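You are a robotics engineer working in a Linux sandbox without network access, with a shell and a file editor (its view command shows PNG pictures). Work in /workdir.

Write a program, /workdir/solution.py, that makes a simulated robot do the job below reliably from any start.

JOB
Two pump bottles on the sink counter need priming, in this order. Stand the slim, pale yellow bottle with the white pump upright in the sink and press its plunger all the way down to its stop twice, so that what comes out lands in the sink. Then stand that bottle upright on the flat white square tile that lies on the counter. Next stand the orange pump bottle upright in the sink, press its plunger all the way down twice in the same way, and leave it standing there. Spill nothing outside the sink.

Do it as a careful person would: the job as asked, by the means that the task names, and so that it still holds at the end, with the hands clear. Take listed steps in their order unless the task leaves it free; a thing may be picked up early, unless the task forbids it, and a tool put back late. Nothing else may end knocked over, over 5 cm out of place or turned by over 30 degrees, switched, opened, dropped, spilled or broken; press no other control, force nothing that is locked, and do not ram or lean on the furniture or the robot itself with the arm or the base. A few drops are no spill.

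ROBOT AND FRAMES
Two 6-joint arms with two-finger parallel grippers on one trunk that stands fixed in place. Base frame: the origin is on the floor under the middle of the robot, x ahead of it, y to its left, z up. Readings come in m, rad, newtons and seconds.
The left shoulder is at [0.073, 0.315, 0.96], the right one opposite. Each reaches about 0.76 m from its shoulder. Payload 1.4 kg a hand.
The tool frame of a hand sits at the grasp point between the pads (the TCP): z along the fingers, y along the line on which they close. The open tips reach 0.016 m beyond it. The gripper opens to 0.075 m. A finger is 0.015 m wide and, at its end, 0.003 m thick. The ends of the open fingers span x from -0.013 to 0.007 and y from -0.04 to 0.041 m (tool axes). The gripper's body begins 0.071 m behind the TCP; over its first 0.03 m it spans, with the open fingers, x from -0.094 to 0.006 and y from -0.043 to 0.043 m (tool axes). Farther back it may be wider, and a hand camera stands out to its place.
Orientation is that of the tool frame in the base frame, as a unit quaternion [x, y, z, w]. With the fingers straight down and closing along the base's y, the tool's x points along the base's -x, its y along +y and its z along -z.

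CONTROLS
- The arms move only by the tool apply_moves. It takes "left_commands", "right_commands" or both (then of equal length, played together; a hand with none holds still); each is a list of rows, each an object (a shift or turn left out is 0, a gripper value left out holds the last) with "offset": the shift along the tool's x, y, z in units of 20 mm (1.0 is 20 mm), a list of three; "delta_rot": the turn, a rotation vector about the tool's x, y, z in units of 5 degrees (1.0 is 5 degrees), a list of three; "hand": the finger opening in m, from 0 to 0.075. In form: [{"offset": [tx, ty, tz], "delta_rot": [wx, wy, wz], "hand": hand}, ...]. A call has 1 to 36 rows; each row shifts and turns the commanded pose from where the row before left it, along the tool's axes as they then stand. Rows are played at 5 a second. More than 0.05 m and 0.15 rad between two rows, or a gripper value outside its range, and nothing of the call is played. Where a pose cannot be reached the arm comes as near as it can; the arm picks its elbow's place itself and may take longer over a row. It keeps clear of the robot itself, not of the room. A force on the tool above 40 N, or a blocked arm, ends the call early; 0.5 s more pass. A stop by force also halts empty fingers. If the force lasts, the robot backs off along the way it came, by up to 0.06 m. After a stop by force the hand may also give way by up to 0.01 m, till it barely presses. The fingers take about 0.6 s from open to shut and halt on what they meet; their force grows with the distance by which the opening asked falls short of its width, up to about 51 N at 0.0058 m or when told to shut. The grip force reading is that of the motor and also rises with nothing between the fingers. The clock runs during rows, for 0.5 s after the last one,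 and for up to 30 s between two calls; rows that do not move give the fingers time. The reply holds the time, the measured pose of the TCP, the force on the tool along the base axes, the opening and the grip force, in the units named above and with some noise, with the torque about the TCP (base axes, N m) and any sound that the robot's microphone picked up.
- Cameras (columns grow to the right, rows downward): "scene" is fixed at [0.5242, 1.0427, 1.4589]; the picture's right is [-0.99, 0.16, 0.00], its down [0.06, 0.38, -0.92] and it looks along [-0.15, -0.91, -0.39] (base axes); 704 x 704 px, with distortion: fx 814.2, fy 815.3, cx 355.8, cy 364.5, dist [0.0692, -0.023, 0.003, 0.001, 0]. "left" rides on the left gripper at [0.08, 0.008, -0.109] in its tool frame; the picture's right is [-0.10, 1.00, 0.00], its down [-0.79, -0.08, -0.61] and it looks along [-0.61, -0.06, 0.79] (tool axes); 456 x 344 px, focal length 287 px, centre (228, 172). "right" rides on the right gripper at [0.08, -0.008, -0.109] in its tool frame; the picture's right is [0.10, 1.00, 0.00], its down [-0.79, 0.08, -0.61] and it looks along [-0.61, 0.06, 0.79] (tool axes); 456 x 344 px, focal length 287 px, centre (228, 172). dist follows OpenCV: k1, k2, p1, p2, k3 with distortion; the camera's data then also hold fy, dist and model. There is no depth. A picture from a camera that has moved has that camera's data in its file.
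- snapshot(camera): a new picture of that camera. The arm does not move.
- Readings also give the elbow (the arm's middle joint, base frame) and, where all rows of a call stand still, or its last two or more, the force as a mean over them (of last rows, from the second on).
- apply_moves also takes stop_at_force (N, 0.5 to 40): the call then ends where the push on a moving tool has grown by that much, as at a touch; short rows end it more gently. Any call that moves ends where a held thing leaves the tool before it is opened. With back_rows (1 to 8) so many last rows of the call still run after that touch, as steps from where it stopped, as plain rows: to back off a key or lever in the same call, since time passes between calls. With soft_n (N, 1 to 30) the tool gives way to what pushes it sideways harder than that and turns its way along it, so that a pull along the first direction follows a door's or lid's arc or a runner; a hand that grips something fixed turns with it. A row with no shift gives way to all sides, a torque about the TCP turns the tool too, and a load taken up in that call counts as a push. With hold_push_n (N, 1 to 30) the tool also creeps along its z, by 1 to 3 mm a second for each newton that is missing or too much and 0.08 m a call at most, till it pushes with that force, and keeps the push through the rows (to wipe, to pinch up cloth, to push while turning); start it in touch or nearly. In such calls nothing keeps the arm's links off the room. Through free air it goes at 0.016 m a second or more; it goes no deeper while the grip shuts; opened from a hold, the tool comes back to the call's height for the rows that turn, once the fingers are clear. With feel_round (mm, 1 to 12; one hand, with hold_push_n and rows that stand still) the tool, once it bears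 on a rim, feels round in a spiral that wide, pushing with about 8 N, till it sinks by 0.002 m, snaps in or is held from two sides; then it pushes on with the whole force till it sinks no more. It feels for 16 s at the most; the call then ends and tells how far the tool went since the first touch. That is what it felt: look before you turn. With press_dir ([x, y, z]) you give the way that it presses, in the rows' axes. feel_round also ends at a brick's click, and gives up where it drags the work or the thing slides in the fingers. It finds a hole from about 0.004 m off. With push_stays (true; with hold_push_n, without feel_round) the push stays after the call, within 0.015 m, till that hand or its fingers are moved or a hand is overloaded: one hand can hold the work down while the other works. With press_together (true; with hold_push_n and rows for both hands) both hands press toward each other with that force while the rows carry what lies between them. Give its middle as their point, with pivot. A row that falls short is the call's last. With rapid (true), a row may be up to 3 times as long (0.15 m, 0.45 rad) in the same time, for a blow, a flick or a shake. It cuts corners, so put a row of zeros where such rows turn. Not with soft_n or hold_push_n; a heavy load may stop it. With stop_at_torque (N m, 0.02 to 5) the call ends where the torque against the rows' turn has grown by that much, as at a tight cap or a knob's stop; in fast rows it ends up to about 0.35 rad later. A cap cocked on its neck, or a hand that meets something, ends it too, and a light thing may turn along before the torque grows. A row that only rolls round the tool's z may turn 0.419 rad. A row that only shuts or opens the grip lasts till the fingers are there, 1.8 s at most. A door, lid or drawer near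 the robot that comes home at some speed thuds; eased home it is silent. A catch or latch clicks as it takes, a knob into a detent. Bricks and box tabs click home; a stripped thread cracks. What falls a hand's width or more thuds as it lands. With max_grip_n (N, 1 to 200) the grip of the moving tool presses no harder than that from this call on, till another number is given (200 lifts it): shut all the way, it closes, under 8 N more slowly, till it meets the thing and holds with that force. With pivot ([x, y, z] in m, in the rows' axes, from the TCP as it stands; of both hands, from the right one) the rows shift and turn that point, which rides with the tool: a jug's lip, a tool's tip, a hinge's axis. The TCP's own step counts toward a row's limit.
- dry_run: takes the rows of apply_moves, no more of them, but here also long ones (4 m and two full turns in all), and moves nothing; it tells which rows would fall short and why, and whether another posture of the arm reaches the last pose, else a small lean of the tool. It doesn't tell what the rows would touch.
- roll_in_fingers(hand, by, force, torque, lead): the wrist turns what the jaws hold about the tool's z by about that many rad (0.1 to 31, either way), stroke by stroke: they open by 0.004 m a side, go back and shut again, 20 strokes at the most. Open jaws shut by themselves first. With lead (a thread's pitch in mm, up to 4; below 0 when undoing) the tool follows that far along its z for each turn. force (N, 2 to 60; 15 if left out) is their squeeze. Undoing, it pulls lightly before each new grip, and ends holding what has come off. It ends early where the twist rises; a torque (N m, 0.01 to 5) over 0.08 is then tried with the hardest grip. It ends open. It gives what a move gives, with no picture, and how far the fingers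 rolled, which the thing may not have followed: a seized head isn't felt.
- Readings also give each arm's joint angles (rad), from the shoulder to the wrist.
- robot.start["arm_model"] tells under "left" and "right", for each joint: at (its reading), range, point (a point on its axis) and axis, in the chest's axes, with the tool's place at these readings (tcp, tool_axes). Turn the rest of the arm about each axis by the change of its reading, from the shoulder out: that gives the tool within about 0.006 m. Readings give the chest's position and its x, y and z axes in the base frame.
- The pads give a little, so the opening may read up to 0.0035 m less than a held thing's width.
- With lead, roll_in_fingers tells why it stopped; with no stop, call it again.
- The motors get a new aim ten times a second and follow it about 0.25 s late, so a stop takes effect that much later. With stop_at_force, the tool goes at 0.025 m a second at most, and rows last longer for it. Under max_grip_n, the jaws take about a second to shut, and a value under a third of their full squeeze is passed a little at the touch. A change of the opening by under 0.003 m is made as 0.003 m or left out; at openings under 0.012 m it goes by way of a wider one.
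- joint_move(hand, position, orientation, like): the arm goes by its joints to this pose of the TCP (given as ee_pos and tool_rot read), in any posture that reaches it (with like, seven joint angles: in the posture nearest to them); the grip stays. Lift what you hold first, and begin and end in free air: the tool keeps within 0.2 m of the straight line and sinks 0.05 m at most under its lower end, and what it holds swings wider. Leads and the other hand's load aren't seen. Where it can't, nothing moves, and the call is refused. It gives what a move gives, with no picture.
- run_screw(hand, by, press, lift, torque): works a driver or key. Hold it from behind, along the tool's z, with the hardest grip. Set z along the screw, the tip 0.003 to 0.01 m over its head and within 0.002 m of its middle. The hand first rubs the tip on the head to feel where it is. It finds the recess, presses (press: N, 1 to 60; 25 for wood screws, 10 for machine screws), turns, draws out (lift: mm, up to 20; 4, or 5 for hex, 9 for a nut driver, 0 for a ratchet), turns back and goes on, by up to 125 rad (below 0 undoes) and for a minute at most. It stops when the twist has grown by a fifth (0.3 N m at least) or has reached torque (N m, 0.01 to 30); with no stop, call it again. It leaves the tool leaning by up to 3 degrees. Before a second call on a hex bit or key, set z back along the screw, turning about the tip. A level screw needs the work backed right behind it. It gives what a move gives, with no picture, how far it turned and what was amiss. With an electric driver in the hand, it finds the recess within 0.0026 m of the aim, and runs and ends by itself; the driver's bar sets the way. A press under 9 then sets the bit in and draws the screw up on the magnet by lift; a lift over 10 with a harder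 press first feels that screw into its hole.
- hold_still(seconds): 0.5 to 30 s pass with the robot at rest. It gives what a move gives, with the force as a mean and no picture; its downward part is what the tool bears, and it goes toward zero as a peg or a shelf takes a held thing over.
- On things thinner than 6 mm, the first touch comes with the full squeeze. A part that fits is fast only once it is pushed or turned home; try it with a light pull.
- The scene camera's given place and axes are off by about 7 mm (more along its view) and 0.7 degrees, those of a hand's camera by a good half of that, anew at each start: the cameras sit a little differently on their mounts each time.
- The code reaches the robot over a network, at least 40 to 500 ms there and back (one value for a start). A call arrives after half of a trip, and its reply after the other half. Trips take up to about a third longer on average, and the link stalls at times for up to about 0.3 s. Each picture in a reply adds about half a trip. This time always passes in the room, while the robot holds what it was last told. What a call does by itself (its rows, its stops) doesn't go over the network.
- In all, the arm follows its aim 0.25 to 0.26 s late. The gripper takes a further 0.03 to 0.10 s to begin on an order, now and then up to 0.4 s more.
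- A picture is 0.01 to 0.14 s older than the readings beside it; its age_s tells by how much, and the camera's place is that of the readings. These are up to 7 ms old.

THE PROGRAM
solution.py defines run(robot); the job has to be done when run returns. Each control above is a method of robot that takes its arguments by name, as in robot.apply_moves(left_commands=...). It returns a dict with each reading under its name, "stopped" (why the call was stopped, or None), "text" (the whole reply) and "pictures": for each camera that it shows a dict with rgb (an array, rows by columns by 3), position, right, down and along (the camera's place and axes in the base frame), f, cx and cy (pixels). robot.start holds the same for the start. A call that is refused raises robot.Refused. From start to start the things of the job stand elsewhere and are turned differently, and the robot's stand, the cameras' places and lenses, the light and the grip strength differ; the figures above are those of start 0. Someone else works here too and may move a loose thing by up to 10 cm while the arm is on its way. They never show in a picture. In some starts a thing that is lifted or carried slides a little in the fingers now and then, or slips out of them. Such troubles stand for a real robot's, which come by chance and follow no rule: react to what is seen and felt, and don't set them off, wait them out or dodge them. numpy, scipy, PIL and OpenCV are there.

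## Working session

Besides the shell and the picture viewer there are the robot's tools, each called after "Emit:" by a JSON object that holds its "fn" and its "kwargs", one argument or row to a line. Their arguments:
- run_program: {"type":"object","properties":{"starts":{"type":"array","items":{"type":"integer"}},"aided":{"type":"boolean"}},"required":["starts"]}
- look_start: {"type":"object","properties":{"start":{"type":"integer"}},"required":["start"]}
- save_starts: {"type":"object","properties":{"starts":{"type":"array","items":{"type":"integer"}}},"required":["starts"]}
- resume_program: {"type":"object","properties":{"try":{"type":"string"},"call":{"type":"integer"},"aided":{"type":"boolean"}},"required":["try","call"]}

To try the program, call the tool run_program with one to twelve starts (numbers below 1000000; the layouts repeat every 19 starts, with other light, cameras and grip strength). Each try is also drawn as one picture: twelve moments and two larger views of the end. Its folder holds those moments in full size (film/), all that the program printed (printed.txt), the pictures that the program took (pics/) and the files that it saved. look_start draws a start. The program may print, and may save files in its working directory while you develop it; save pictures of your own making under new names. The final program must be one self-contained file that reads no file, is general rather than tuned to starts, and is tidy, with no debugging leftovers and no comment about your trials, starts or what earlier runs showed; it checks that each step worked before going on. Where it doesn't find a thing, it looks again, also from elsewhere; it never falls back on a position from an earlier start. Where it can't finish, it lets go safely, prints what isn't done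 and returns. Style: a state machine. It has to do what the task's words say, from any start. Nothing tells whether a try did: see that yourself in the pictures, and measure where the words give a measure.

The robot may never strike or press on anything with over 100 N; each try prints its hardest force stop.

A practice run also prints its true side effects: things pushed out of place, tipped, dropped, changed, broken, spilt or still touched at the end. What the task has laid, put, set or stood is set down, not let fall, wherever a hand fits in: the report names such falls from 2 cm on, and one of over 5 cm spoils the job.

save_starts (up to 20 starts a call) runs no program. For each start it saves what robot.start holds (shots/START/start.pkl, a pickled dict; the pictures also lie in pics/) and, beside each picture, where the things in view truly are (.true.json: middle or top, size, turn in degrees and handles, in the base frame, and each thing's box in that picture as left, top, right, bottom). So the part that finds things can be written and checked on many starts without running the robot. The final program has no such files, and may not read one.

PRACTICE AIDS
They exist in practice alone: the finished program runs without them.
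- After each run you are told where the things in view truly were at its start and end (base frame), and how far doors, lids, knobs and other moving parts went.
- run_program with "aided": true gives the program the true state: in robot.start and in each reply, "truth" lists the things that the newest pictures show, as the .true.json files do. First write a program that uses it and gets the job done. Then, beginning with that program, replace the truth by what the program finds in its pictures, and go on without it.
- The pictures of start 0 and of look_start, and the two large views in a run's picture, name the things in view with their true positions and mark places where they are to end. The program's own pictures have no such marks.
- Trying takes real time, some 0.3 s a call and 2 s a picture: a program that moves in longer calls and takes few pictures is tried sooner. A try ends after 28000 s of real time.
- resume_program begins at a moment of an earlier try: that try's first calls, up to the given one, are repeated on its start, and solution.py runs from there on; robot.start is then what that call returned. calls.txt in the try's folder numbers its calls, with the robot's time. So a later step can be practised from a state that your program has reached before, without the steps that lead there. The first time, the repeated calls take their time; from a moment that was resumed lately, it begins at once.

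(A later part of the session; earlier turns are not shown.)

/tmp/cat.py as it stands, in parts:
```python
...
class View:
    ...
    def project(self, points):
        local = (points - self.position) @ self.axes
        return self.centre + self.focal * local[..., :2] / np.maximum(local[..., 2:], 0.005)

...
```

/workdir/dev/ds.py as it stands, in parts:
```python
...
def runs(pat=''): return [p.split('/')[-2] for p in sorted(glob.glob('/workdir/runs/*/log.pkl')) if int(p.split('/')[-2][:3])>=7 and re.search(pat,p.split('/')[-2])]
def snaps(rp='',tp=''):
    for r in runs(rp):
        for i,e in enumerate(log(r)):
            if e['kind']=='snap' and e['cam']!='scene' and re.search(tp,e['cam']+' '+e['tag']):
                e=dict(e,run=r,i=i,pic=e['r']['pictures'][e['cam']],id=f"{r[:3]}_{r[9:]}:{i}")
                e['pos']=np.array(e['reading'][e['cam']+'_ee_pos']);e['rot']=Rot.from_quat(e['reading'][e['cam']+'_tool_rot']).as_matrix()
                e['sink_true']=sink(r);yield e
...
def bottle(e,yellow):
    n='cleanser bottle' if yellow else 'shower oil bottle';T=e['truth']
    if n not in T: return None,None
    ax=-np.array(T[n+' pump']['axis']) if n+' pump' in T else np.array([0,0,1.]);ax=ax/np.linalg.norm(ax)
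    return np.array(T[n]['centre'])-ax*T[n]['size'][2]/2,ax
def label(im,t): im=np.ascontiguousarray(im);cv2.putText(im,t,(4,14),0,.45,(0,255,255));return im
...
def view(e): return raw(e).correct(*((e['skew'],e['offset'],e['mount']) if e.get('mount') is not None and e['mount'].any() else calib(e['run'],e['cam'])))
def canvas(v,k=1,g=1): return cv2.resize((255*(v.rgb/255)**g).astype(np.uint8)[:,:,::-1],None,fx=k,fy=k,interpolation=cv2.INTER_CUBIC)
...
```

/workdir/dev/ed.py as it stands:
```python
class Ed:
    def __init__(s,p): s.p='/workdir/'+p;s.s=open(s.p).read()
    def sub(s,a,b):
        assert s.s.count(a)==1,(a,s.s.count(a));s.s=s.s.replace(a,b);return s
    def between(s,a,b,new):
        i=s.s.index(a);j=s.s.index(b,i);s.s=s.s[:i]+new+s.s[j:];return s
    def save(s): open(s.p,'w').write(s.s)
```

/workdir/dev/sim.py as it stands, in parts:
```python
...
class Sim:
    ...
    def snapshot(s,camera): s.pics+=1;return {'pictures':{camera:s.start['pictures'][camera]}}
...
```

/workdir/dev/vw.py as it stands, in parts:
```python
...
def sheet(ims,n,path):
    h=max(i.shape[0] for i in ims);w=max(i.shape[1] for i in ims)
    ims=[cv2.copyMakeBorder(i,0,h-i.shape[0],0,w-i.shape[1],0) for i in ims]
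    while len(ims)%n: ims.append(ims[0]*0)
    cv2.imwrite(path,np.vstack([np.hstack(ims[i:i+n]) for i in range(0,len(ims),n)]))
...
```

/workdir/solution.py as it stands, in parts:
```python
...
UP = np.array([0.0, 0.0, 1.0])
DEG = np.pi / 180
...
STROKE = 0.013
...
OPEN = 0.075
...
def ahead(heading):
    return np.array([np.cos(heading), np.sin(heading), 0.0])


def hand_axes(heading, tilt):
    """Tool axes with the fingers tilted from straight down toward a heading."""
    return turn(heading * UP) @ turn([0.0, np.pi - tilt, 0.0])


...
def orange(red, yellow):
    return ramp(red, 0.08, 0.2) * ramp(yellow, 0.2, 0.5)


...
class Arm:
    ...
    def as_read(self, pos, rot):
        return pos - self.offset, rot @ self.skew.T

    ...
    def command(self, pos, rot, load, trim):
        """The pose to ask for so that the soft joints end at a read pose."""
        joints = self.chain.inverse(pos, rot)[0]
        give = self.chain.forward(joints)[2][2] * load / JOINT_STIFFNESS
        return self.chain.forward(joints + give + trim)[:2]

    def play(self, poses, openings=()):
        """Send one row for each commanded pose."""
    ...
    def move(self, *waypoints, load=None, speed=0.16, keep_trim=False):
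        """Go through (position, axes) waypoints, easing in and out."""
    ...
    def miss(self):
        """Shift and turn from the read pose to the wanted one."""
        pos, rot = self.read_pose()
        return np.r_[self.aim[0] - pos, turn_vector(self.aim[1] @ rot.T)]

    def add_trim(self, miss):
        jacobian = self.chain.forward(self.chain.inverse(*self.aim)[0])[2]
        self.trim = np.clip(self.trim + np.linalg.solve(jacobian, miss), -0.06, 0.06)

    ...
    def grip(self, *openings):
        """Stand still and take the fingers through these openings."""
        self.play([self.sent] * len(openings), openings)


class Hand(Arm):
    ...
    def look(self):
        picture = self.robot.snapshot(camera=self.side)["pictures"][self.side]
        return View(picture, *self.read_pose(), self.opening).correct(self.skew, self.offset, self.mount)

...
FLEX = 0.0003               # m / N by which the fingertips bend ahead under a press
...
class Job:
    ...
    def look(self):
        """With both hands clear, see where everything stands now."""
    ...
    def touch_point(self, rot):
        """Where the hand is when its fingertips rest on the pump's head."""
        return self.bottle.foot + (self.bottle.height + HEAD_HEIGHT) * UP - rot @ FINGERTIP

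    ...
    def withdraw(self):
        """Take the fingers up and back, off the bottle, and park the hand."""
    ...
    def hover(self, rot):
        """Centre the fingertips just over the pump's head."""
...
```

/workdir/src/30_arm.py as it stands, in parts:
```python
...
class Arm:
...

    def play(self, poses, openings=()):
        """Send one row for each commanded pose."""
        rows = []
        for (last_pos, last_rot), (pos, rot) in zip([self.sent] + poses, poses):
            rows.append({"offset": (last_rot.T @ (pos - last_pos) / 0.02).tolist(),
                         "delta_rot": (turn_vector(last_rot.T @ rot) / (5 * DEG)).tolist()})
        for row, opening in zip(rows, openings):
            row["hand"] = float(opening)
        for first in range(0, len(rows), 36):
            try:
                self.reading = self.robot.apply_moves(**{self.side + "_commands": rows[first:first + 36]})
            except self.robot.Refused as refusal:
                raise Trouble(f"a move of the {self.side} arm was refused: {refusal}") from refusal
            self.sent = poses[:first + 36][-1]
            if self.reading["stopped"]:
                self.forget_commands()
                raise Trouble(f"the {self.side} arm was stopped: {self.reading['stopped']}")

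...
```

View /workdir/v/a.png

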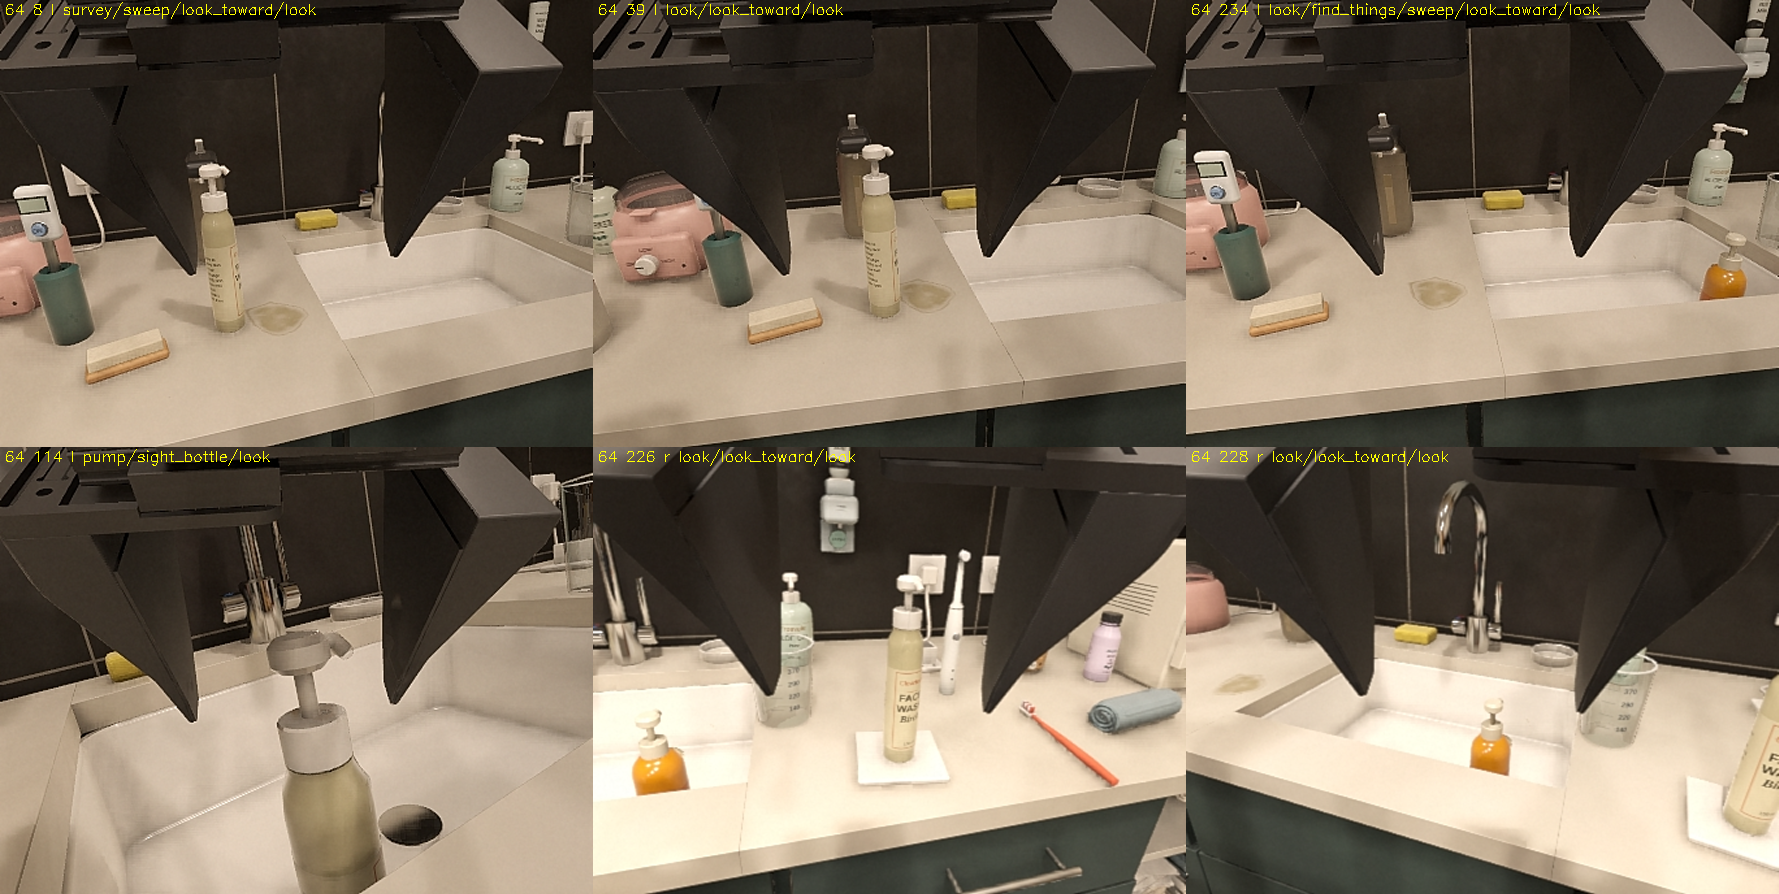

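```bash
cd /workdir && python - <<'E'
import sys;sys.path.insert(0,'dev');from ds import *
ims=[]
for r,ids in(('011_start64',(70,84,103,114,133,178,194,212,223,228)),):
  for e in snaps(r+'$',''):
    if e['i'] in ids:
        v=view(e);f,_=bottle(e,e['i']<150);u,w=v.project(f+[0,0,.165]).astype(int);h=30 if e['i']==228 else 90
        im=cv2.getRectSubPix(canvas(v),(2*h,2*h),(float(u),float(w)));ims.append(label(cv2.resize(im,(360,360),interpolation=cv2.INTER_CUBIC)[::-1,::-1],e['id']))
sheet(ims,5,'v/a.png')
E
ls runs/011_start64/film | tail -4
```

```text
08_186s.png
09_218s.png
10_271s.png
11_319s.png
```

View /workdir/v/a.png

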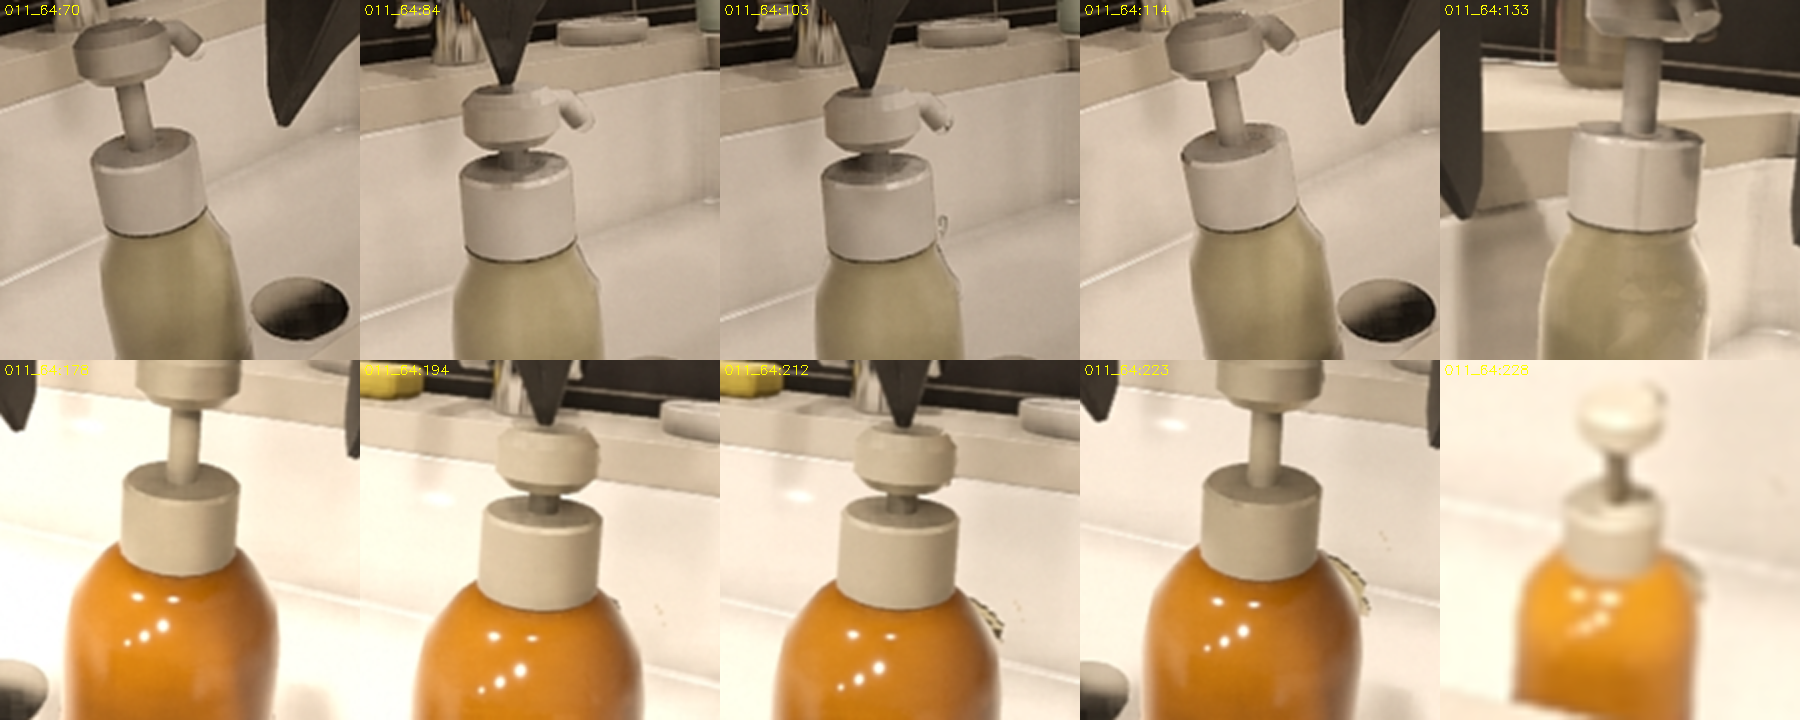

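```bash
cd /workdir && python - <<'E'
import sys;sys.path.insert(0,'dev');from ds import *
ims=[]
for f in ('01_17s','07_155s','09_218s','11_319s'):
    im=cv2.imread(f'runs/011_start64/film/{f}.png');k=im.shape[0]/400;print(im.shape)
    ims.append(label(cv2.resize(im[int(245*k):int(400*k),int(40*k):int(195*k)],(450,450),interpolation=cv2.INTER_CUBIC),f))
for r in runs('011')[:8]:
    es=[e for e in snaps(r+'$','pump/sight')]
    for e in es[-1:]:
        v=view(e);f,_=bottle(e,'yellow' in e['bottle']);u,w=v.project(f+[0,0,.15]).astype(int);h=100
        im=cv2.getRectSubPix(canvas(v),(2*h,2*h),(float(u),100.));ims.append(label(cv2.resize(im,(450,450),interpolation=cv2.INTER_CUBIC)[::-1,::-1],e['id']))
sheet(ims,4,'v/a.png')
E
```

```text
(400, 640, 3)
(400, 640, 3)
(400, 640, 3)
(400, 640, 3)
```

View /workdir/v/a.png

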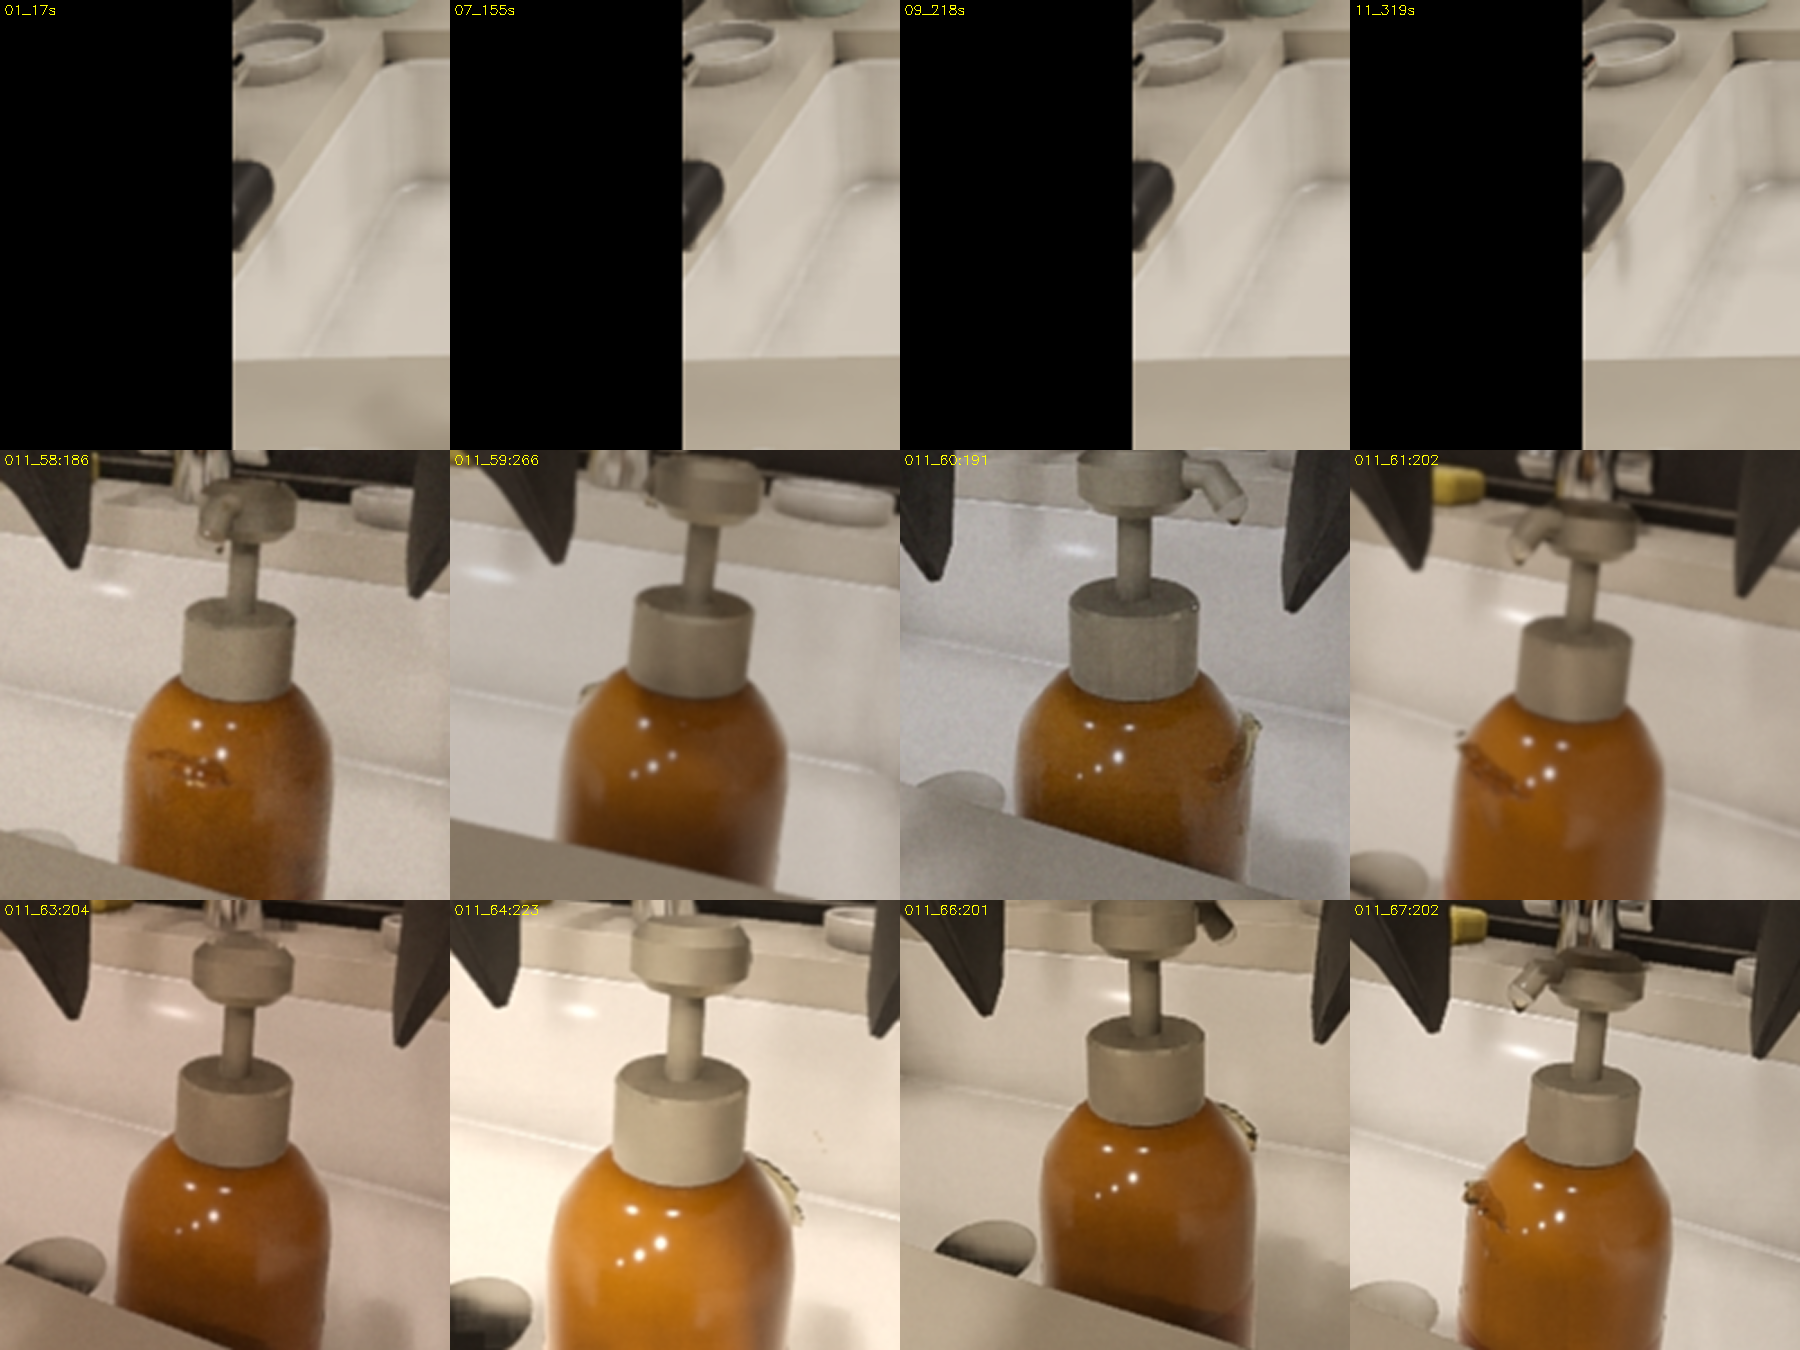

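```bash
cd /workdir && python dev/lg.py 011_start60 '' 143 160 | cut -c1-150; sed -n '150,153p' runs/011_start60/calls.txt | cut -c1-120
cat > dev/resume.py <<'E'
# usage: resume.py RUN CALL code.py : solution.py goes on from the logged state after that call
import sys,base64;sys.path.insert(0,'/workdir/dev');from ds import *
L=log(sys.argv[1]);n=int(sys.argv[2]);strip=lambda r:{k:v for k,v in r.items() if k!='pictures'}
st=dict(start=strip(L[0]['r']),hands={},feet={})
for s in('left','right'):
    e=[e for e in L[:n+1] if e.get('side')==s][-1];nx=[e for e in L[n+1:] if e.get('side')==s]
    m=[e for e in L if e.get('side')==s and e['mount'].any()][0]
    st['hands'][s]=dict({k:e[k] for k in('aim','load','trim')},skew=m['skew'],mount=m['mount'],lookout_offset=m['offset'],offset=(nx[0] if nx else e)['offset'],sent=nx[0]['sent'] if nx else e['aim'],reading=strip(e['reading']))
for e in L[1:n+2]: st['feet'][e['bottle']]=e['foot']
e=L[n];st.update(sink=e['sink'],tile=e['tile'],side=e['side'],bottle=e['bottle'],truth=e['truth'])
src=''.join(open(f).read() for f in sorted(glob.glob('src/*.py')))+f'''
def run(robot):
    import pickle,base64
    st=pickle.loads(base64.b64decode({base64.b64encode(pickle.dumps(st))!r}))
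    robot.start=st['start'];_TRUE.update(st['truth']);job=Job(robot);job.sink,job.tile=st['sink'],st['tile']
    for s,d in st['hands'].items(): getattr(job,s).__dict__.update(d)
    job.orange.foot=np.r_[st['truth']['shower oil bottle']['centre'][:2],.88]
    for b in(job.yellow,job.orange):
        b.foot=st['feet'].get(b.name,b.foot)
        if b.name==st['bottle']: job.bottle=b
    if job.bottle is job.orange: job.yellow.strokes=2
    job.hand=getattr(job,st['side']);job.at_bottle=True
    experiment(job,robot)
'''+open(sys.argv[3]).read()+open('dev/harness.py').read()
open('solution.py','w').write(src)
E
cat > dev/x1.py <<'E'
def experiment(self,robot):
    hand,bottle=self.hand,self.bottle
    rot=hand.aim[1]@hand.skew
    robot.snapshot(camera='scene')
    for rows in (3,3):
        touch, forward = self.touch_point(rot), ahead(hand.heading)
        hand.move((touch,rot),load=-1,speed=.02,keep_trim=True)
        hand.add_trim(0.6 * hand.miss() * [1, 1, 0, 0.5, 0.5, 0.5])
        F=17.;poses=[]
        for part in np.arange(1,rows+1)/rows:
            f=1+part*(F-1);aim=hand.as_read(touch-FLEX*f*forward-(part*STROKE+.00045*f)*UP,rot)
            poses.append(hand.command(*aim,-f,hand.trim))
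        hand.aim,hand.load=aim,-F
        hand.play(poses);hand.look();robot.snapshot(camera='scene')
        hand.move((touch,rot),load=-.5,speed=.02,keep_trim=True)
        hand.move((touch + 0.016 * UP, rot), load=0.0, speed=0.04)
        self.hover(rot)
    hand.grip(OPEN,OPEN,OPEN)
    hand.move((hand.pos-.03*UP-.015*forward,hand_axes(hand.heading,42*DEG)),speed=.08);hand.look()
    self.withdraw();robot.snapshot(camera='scene')
E
```

```text
143 201.0 r set_down/stand/move p[535 -152 891] e[-3 -1 2] r[0.0 1.0 0.1] L-0.7 w30.7 | foot[525 -155 725] ax[2 2] col-tcp[-4 3 6] pump2.2
144 201.8 r set_down/stand/move p[535 -152 891] e[-3 -1 -0] r[0.0 1.0 0.1] L0.0 w30.7 | foot[525 -155 725] ax[2 2] col-tcp[-5 3 6] pump2.2
145 204.8 r own/stand/release/grip p[536 -152 887] e[-1 -1 -4] r[0.1 0.6 0.1] L0.0 w75.0 | foot[525 -156 724] ax[-0 -0] col-tcp[-11 -4 9] pump-0.0
146 206.2 r set_down/move p[524 -156 911] e[2 1 -6] r[-0.0 0.1 0.0] L0.0 w75.0 | foot[525 -156 724] ax[-0 -0] col-tcp[1 -0 -15] pump-0.0
148 208.1 r pump/move p[519 -158 955] e[0 1 -5] r[-0.4 0.7 0.6] L0.0 w75.0 | foot[525 -156 724] ax[-0 -0] col-tcp[6 2 -59] pump-0.0
149 209.3 r pump/settle p[519 -159 957] e[0 0 -3] r[-0.0 0.3 0.2] L0.0 w75.0 | foot[525 -156 724] ax[-0 -0] col-tcp[6 3 -61] pump-0.0
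150 211.1 r pump/grip p[520 -160 958] e[1 -0 -2] r[0.2 0.0 -0.1] L0.0 w0.0 | foot[525 -156 724] ax[-0 -0] col-tcp[6 4 -62] pump-0.0
151 212.3 r pump/hover/move p[519 -159 953] e[1 0 3] r[0.1 -0.2 -0.2] L0.0 w0.0 | foot[525 -156 724] ax[-0 -0] col-tcp[6 3 -57] pump-0.0
152 213.5 r pump/hover/settle p[518 -160 951] e[-0 -0 1] r[0.2 -0.1 -0.1] L0.0 w0.0 | foot[525 -156 724] ax[-0 -0] col-tcp[7 4 -55] pump-0.0
154 215.3 r pump/press/lean/move p[517 -160 941] e[-3 -1 1] r[0.3 0.1 -0.1] L-1.0 w0.0 | foot[525 -156 724] ax[-0 -0] col-tcp[8 4 -45] pump-0.0 Fz2.8
155 216.5 r pump/press/lean/move p[518 -160 939] e[-1 -1 -1] r[0.3 0.4 -0.2] L-4.0 w0.0 | foot[525 -156 724] ax[-0 -0] col-tcp[7 4 -43] pump1.4 Fz2.7
156 217.7 r pump/press/lean/move p[518 -160 936] e[-0 -1 -3] r[0.2 0.4 -0.2] L-7.0 w0.0 | foot[525 -156 724] ax[-0 -0] col-tcp[7 4 -40] pump3.4 Fz5.8
157 218.9 r pump/press/lean/move p[517 -159 933] e[-1 0 -4] r[0.2 0.7 -0.3] L-10.0 w0.0 | foot[525 -156 724] ax[-0 -0] col-tcp[8 3 -37] pump6.4 Fz8.4
159 220.4 r pump/press/lean/move p[517 -159 928] e[0 0 -5] r[0.1 0.1 -0.4] L-13.5 w0.0 | foot[525 -156 724] ax[-0 -0] col-tcp[8 3 -32] pump9.0 Fz10.2
160 221.6 r pump/press/lean/move p[517 -160 924] e[1 -0 -4] r[0.2 -0.1 -0.3] L-17.0 w0.0 | foot[525 -156 724] ax[-0 -0] col-tcp[8 4 -28] pump12.5 Fz15
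150 211.1 s apply_moves
151 212.3 s apply_moves
152 213.5 s apply_moves
153 213.6 s snapshot
```

```bash
cd /workdir && python - <<'E'
import sys;sys.path.insert(0,'dev')
from ed import Ed
Ed('src/30_arm.py').sub('def play(self, poses, openings=()):','def play(self, poses, openings=(), **options):').sub('rows[first:first + 36]})','rows[first:first + 36]}, **options)').save()
Ed('dev/x1.py').sub('hand.play(poses);','hand.play(poses,rapid=True);').save()
E
python dev/resume.py 011_start60 153 dev/x1.py
```

```text
(no output)
```

Emit:
{"fn": "resume_program", "kwargs": {
  "try": "011_start60",
  "call": 153,
  "aided": true
}}

```text
start 60: the program ran to its end; ended at 243 s after 26 calls; force stops 0; side effects: none; picture: runs/012_start60/film.png
truly, at the start (base frame, m): cleanser bottle middle [0.422, 0.201, 0.966], turned -40.0 degrees; cleanser bottle pump middle [0.421, 0.2, 1.079], slid to -0.0 (shut 0.0, open 0.013); white swatch tile middle [0.497, -0.415, 0.884], turned -115.0 degrees; shower oil bottle middle [0.477, -0.285, 0.969], turned -17.0 degrees; shower oil bottle pump middle [0.476, -0.287, 1.084], slid to -0.0 (shut 0.0, open 0.013); nail brush middle [0.51, 0.462, 0.893], turned -75.0 degrees; measuring beaker middle [0.61, -0.278, 0.935], turned -90.0 degrees; soap drawer middle [0.558, 0.485, 0.747], slid to 0.0 (shut 0.0, open 0.366); thermometer stand middle [0.59, 0.542, 0.925], turned -90.0 degrees; bath thermometer middle [0.59, 0.542, 0.98], turned -90.0 degrees; dental drawer middle [0.558, -0.51, 0.747], slid to 0.0 (shut 0.0, open 0.366)
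truly, at the end (base frame, m): cleanser bottle middle [0.482, -0.418, 0.974], turned -110.0 degrees; cleanser bottle pump middle [0.48, -0.417, 1.087], slid to -0.0 (shut 0.0, open 0.013); white swatch tile middle [0.497, -0.415, 0.884], turned -115.0 degrees; shower oil bottle middle [0.525, -0.156, 0.813], turned -4.0 degrees; shower oil bottle pump middle [0.525, -0.158, 0.928], slid to -0.0 (shut 0.0, open 0.013); nail brush middle [0.51, 0.462, 0.893], turned -75.0 degrees; measuring beaker middle [0.61, -0.278, 0.935], turned -90.0 degrees; bath thermometer middle [0.59, 0.542, 0.98], turned -90.0 degrees
truly, parts that move: cleanser bottle pump slides from 0 (shut) to 13 (open) mm: -0 at the start, -0 to 13 on the way, -0 at the end; shower oil bottle pump slides from 0 (shut) to 13 (open) mm: -0 at the start, -0 to 12.9 on the way, -0 at the end; soap drawer slides from 0 (shut) to 366 (open) mm: 0 at the start, 0 to 0 on the way, 0 at the end; dental drawer slides from 0 (shut) to 366 (open) mm: 0 at the start, 0 to 0 on the way, 0 at the end; white electric toothbrush key slides from 0 (shut) to 2 (open) mm: -0 at the start, -0 to -0 on the way, -0 at the end; sensor soap dispenser switch turns from 0 (shut) to 56 (open) degrees: -0 at the start, -0 to -0 on the way, -0 at the end; swan neck tap lever turns from 0 (shut) to 60 (open) degrees: 0 at the start, 0 to 0 on the way, 0 at the end; aloe gel pump slides from 0 (shut) to 13 (open) mm: -0 at the start, -0 to -0 on the way, -0 at the end
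```

```bash
cd /workdir && python dev/lg.py 012_start60 '' | cut -c1-170 | head -16; cat > dev/zoom.py <<'E'
import sys;sys.path.insert(0,'dev');from ds import *
ims=[]
for r in sys.argv[1:]:
  for i,e in enumerate(log(r)):
    if e['kind']!='snap':
        if e['kind']=='move' and e['kw'].get('rapid'): print([(round(np.linalg.norm(x['offset'])*20),round(np.linalg.norm(x['delta_rot'])*5*S.DEG,2)) for x in e['kw'][e['side']+'_commands']])
        continue
    p=e['r']['pictures'][e['cam']];f,_=bottle(e,'yellow' in e['bottle']);sc=e['cam']=='scene'
    l=(f+[0,0,.08 if sc else .16]-p['position'])@np.c_[p['right'],p['down'],p['along']];u,w=np.array([p['cx'],p['cy']])+p['f']*l[:2]/l[2]
    im=cv2.resize(cv2.getRectSubPix(np.ascontiguousarray(p['rgb'][:,:,::-1]),(200,200),(float(u),float(max(w,100)))),(400,400),interpolation=cv2.INTER_CUBIC)
    ims.append(label(im if sc else im[::-1,::-1],f"{i} {e['tag']}"))
sheet(ims,5,'v/a.png')
E
python dev/zoom.py 012_start60
```

```text
2 215.2 r experiment/move p[518 -161 941] e[-3 -3 1] r[0.4 0.3 -0.0] L-1.0 w0.0 | foot[525 -156 724] ax[-0 -0] col-tcp[8 5 -45] pump-0.0
3 216.4 r experiment p[518 -160 923] e[2 -1 4] r[0.6 -0.7 -0.5] L-17.0 w0.0 | foot[525 -156 724] ax[-0 -0] col-tcp[7 4 -27] pump12.6
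6 219.3 r experiment/move p[525 -156 941] e[4 2 1] r[0.1 -1.4 -0.0] L-0.5 w0.0 | foot[525 -156 724] ax[-0 -0] col-tcp[0 0 -45] pump-0.0
7 220.7 r experiment/move p[520 -158 947] e[-0 -0 -9] r[0.2 0.9 -0.1] L0.0 w0.0 | foot[525 -156 724] ax[-0 -0] col-tcp[5 2 -51] pump-0.0
8 221.9 r experiment/hover/move p[522 -158 948] e[2 1 -1] r[0.2 0.4 -0.1] L0.0 w0.0 | foot[525 -156 724] ax[-0 -0] col-tcp[3 2 -52] pump-0.0
9 223.2 r xperiment/hover/settle p[520 -158 944] e[-0 0 -4] r[0.0 0.5 0.0] L0.0 w0.0 | foot[525 -156 724] ax[-0 -0] col-tcp[5 2 -48] pump-0.0
10 224.4 r xperiment/hover/settle p[520 -158 946] e[-0 0 -2] r[0.1 0.1 -0.0] L0.0 w0.0 | foot[525 -156 724] ax[-0 -0] col-tcp[5 2 -50] pump-0.0
11 225.6 r xperiment/hover/settle p[520 -158 947] e[-0 -0 -1] r[0.1 0.1 -0.0] L0.0 w0.0 | foot[525 -156 724] ax[-0 -0] col-tcp[5 2 -51] pump-0.0
13 227.2 r experiment/move p[518 -159 941] e[-2 -0 0] r[-0.1 0.3 -0.0] L-1.0 w0.0 | foot[525 -156 724] ax[-0 -0] col-tcp[7 3 -45] pump-0.0
14 228.4 r experiment p[516 -161 923] e[0 -1 3] r[0.0 -0.5 -0.3] L-17.0 w0.0 | foot[525 -156 724] ax[-0 -0] col-tcp[9 5 -27] pump12.9
17 231.5 r experiment/move p[520 -159 942] e[-0 0 1] r[-0.3 -0.6 0.1] L-0.5 w0.0 | foot[525 -156 724] ax[-0 -0] col-tcp[5 3 -46] pump-0.0
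18 232.9 r experiment/move p[519 -158 949] e[-2 0 -8] r[-0.2 0.5 0.0] L0.0 w0.0 | foot[525 -156 724] ax[-0 -0] col-tcp[6 3 -53] pump-0.0
19 234.1 r experiment/hover/move p[522 -158 950] e[1 1 2] r[-0.3 -0.1 0.0] L0.0 w0.0 | foot[525 -156 724] ax[-0 -0] col-tcp[4 2 -54] pump-0.0
20 235.3 r xperiment/hover/settle p[520 -159 948] e[-0 -0 -1] r[0.2 -0.0 0.1] L0.0 w0.0 | foot[525 -156 724] ax[-0 -0] col-tcp[5 3 -52] pump-0.0
22 237.4 r experiment/grip p[520 -159 948] e[-0 -0 -1] r[0.2 -0.0 0.1] L0.0 w75.0 | foot[525 -156 724] ax[-0 -0] col-tcp[5 3 -52] pump-0.0
23 238.8 r experiment/move p[509 -163 924] e[3 1 6] r[-0.0 -1.2 -0.2] L0.0 w75.0 | foot[525 -156 724] ax[-0 -0] col-tcp[16 7 -28] pump-0.0
[(46, np.float64(0.13)), (45, np.float64(0.13)), (44, np.float64(0.13))]
[(46, np.float64(0.13)), (45, np.float64(0.13)), (44, np.float64(0.13))]
```

View /workdir/v/a.png

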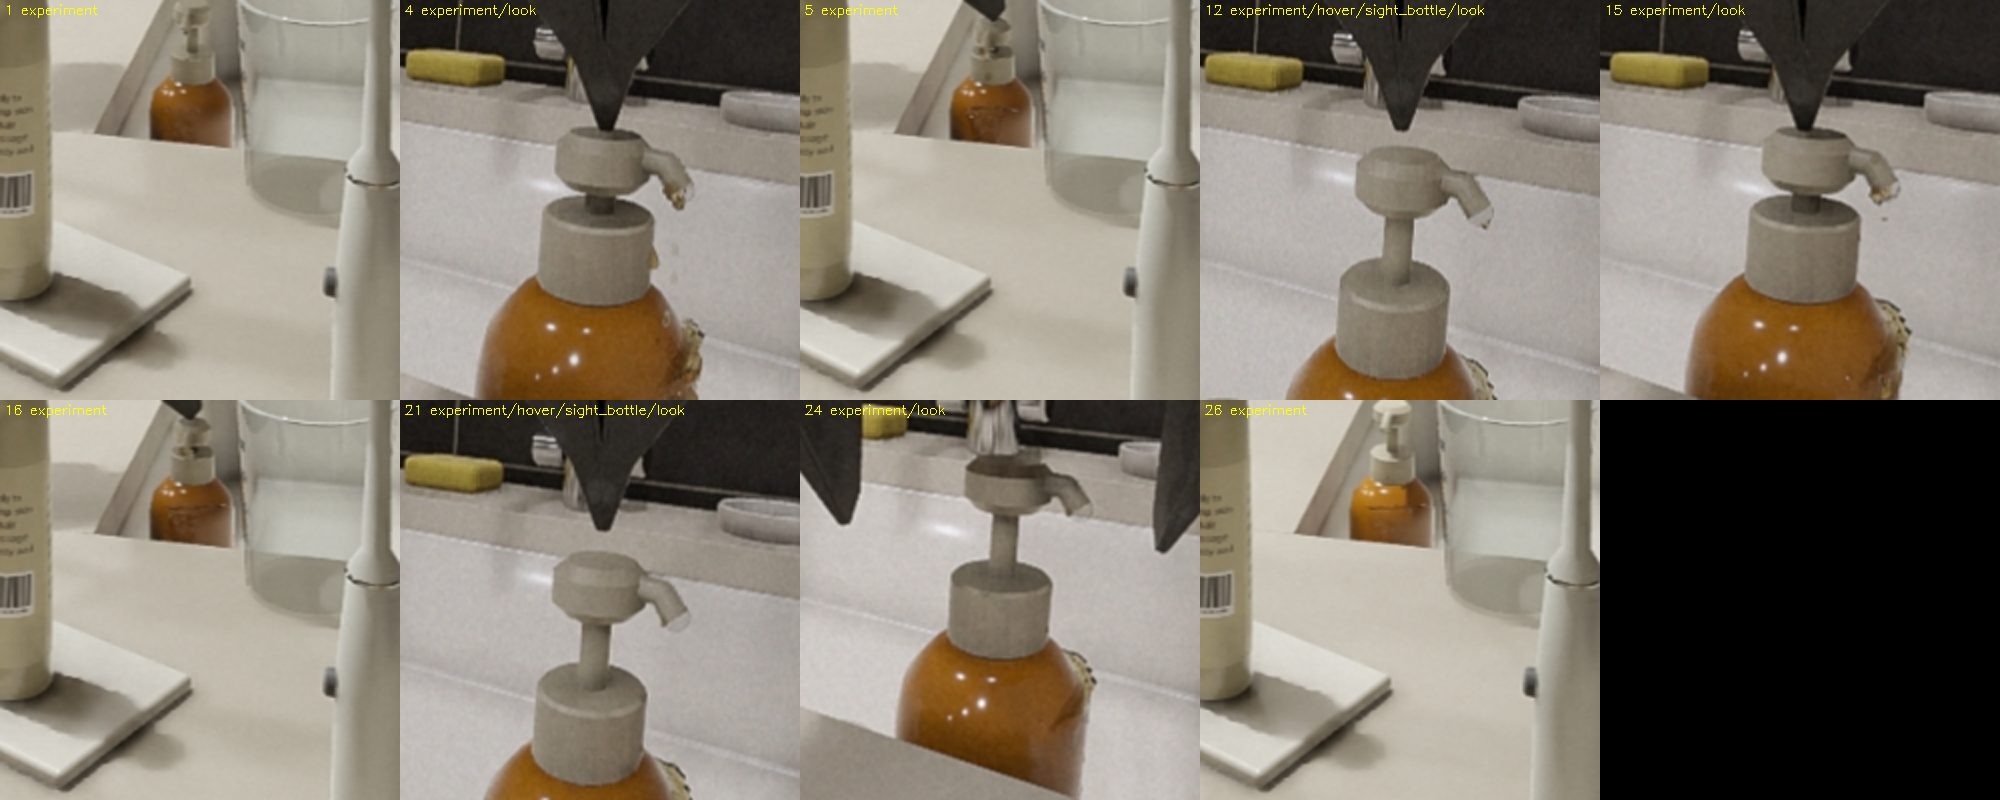

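```bash
cd /workdir && sed -i 's/for rows in (3,3)/for rows in (1,1)/' dev/x1.py && python dev/resume.py 011_start60 153 dev/x1.py
```

```text
(no output)
```

Emit:
{"fn": "resume_program", "kwargs": {
  "try": "011_start60",
  "call": 153,
  "aided": true
}}

```text
start 60: the program ran to its end; ended at 249 s after 33 calls; force stops 0; side effects: none; picture: runs/013_start60/film.png
truly, at the start (base frame, m): cleanser bottle middle [0.422, 0.201, 0.966], turned -40.0 degrees; cleanser bottle pump middle [0.421, 0.2, 1.079], slid to -0.0 (shut 0.0, open 0.013); white swatch tile middle [0.497, -0.415, 0.884], turned -115.0 degrees; shower oil bottle middle [0.477, -0.285, 0.969], turned -17.0 degrees; shower oil bottle pump middle [0.476, -0.287, 1.084], slid to -0.0 (shut 0.0, open 0.013); nail brush middle [0.51, 0.462, 0.893], turned -75.0 degrees; measuring beaker middle [0.61, -0.278, 0.935], turned -90.0 degrees; soap drawer middle [0.558, 0.485, 0.747], slid to 0.0 (shut 0.0, open 0.366); thermometer stand middle [0.59, 0.542, 0.925], turned -90.0 degrees; bath thermometer middle [0.59, 0.542, 0.98], turned -90.0 degrees; dental drawer middle [0.558, -0.51, 0.747], slid to 0.0 (shut 0.0, open 0.366)
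truly, at the end (base frame, m): cleanser bottle middle [0.482, -0.418, 0.974], turned -110.0 degrees; cleanser bottle pump middle [0.48, -0.417, 1.087], slid to -0.0 (shut 0.0, open 0.013); white swatch tile middle [0.497, -0.415, 0.884], turned -115.0 degrees; shower oil bottle middle [0.529, -0.155, 0.813], turned -4.0 degrees; shower oil bottle pump middle [0.529, -0.157, 0.928], slid to -0.0 (shut 0.0, open 0.013); nail brush middle [0.51, 0.462, 0.893], turned -75.0 degrees; measuring beaker middle [0.61, -0.278, 0.935], turned -90.0 degrees; bath thermometer key middle [0.578, 0.542, 1.027], slid to -0.0 (shut 0.0, open 0.003); bath thermometer middle [0.59, 0.542, 0.98], turned -90.0 degrees
truly, parts that move: cleanser bottle pump slides from 0 (shut) to 13 (open) mm: -0 at the start, -0 to -0 on the way, -0 at the end; shower oil bottle pump slides from 0 (shut) to 13 (open) mm: -0 at the start, -0 to 13 on the way, -0 at the end; soap drawer slides from 0 (shut) to 366 (open) mm: 0 at the start, 0 to 0 on the way, 0 at the end; dental drawer slides from 0 (shut) to 366 (open) mm: 0 at the start, 0 to 0 on the way, 0 at the end; aloe gel pump slides from 0 (shut) to 13 (open) mm: -0 at the start, -0 to -0 on the way, -0 at the end; swan neck tap lever turns from 0 (shut) to 60 (open) degrees: 0 at the start, 0 to 0 on the way, 0 at the end; white electric toothbrush key slides from 0 (shut) to 2 (open) mm: -0 at the start, -0 to -0 on the way, -0 at the end; swan neck tap heat knob turns from 0 (shut) to 90 (open) degrees: 0 at the start, 0 to 0 on the way, 0 at the end
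```

```bash
cd /workdir && python dev/lg.py 013_start60 'experiment$' | cut -c1-170; python dev/zoom.py 013_start60
```

```text
3 216.0 r experiment p[482 -171 881] e[-33 -12 -39] r[1.4 10.2 -0.4] L-17.0 w0.0 | foot[529 -155 726] ax[-5 -0] col-tcp[33 16 17] pump-0.0
20 233.9 r experiment p[521 -160 923] e[0 1 4] r[0.2 -0.1 -0.4] L-17.0 w0.0 | foot[529 -155 724] ax[-0 -0] col-tcp[8 5 -27] pump12.8
[(134, np.float64(0.39))]
[(136, np.float64(0.39))]
```

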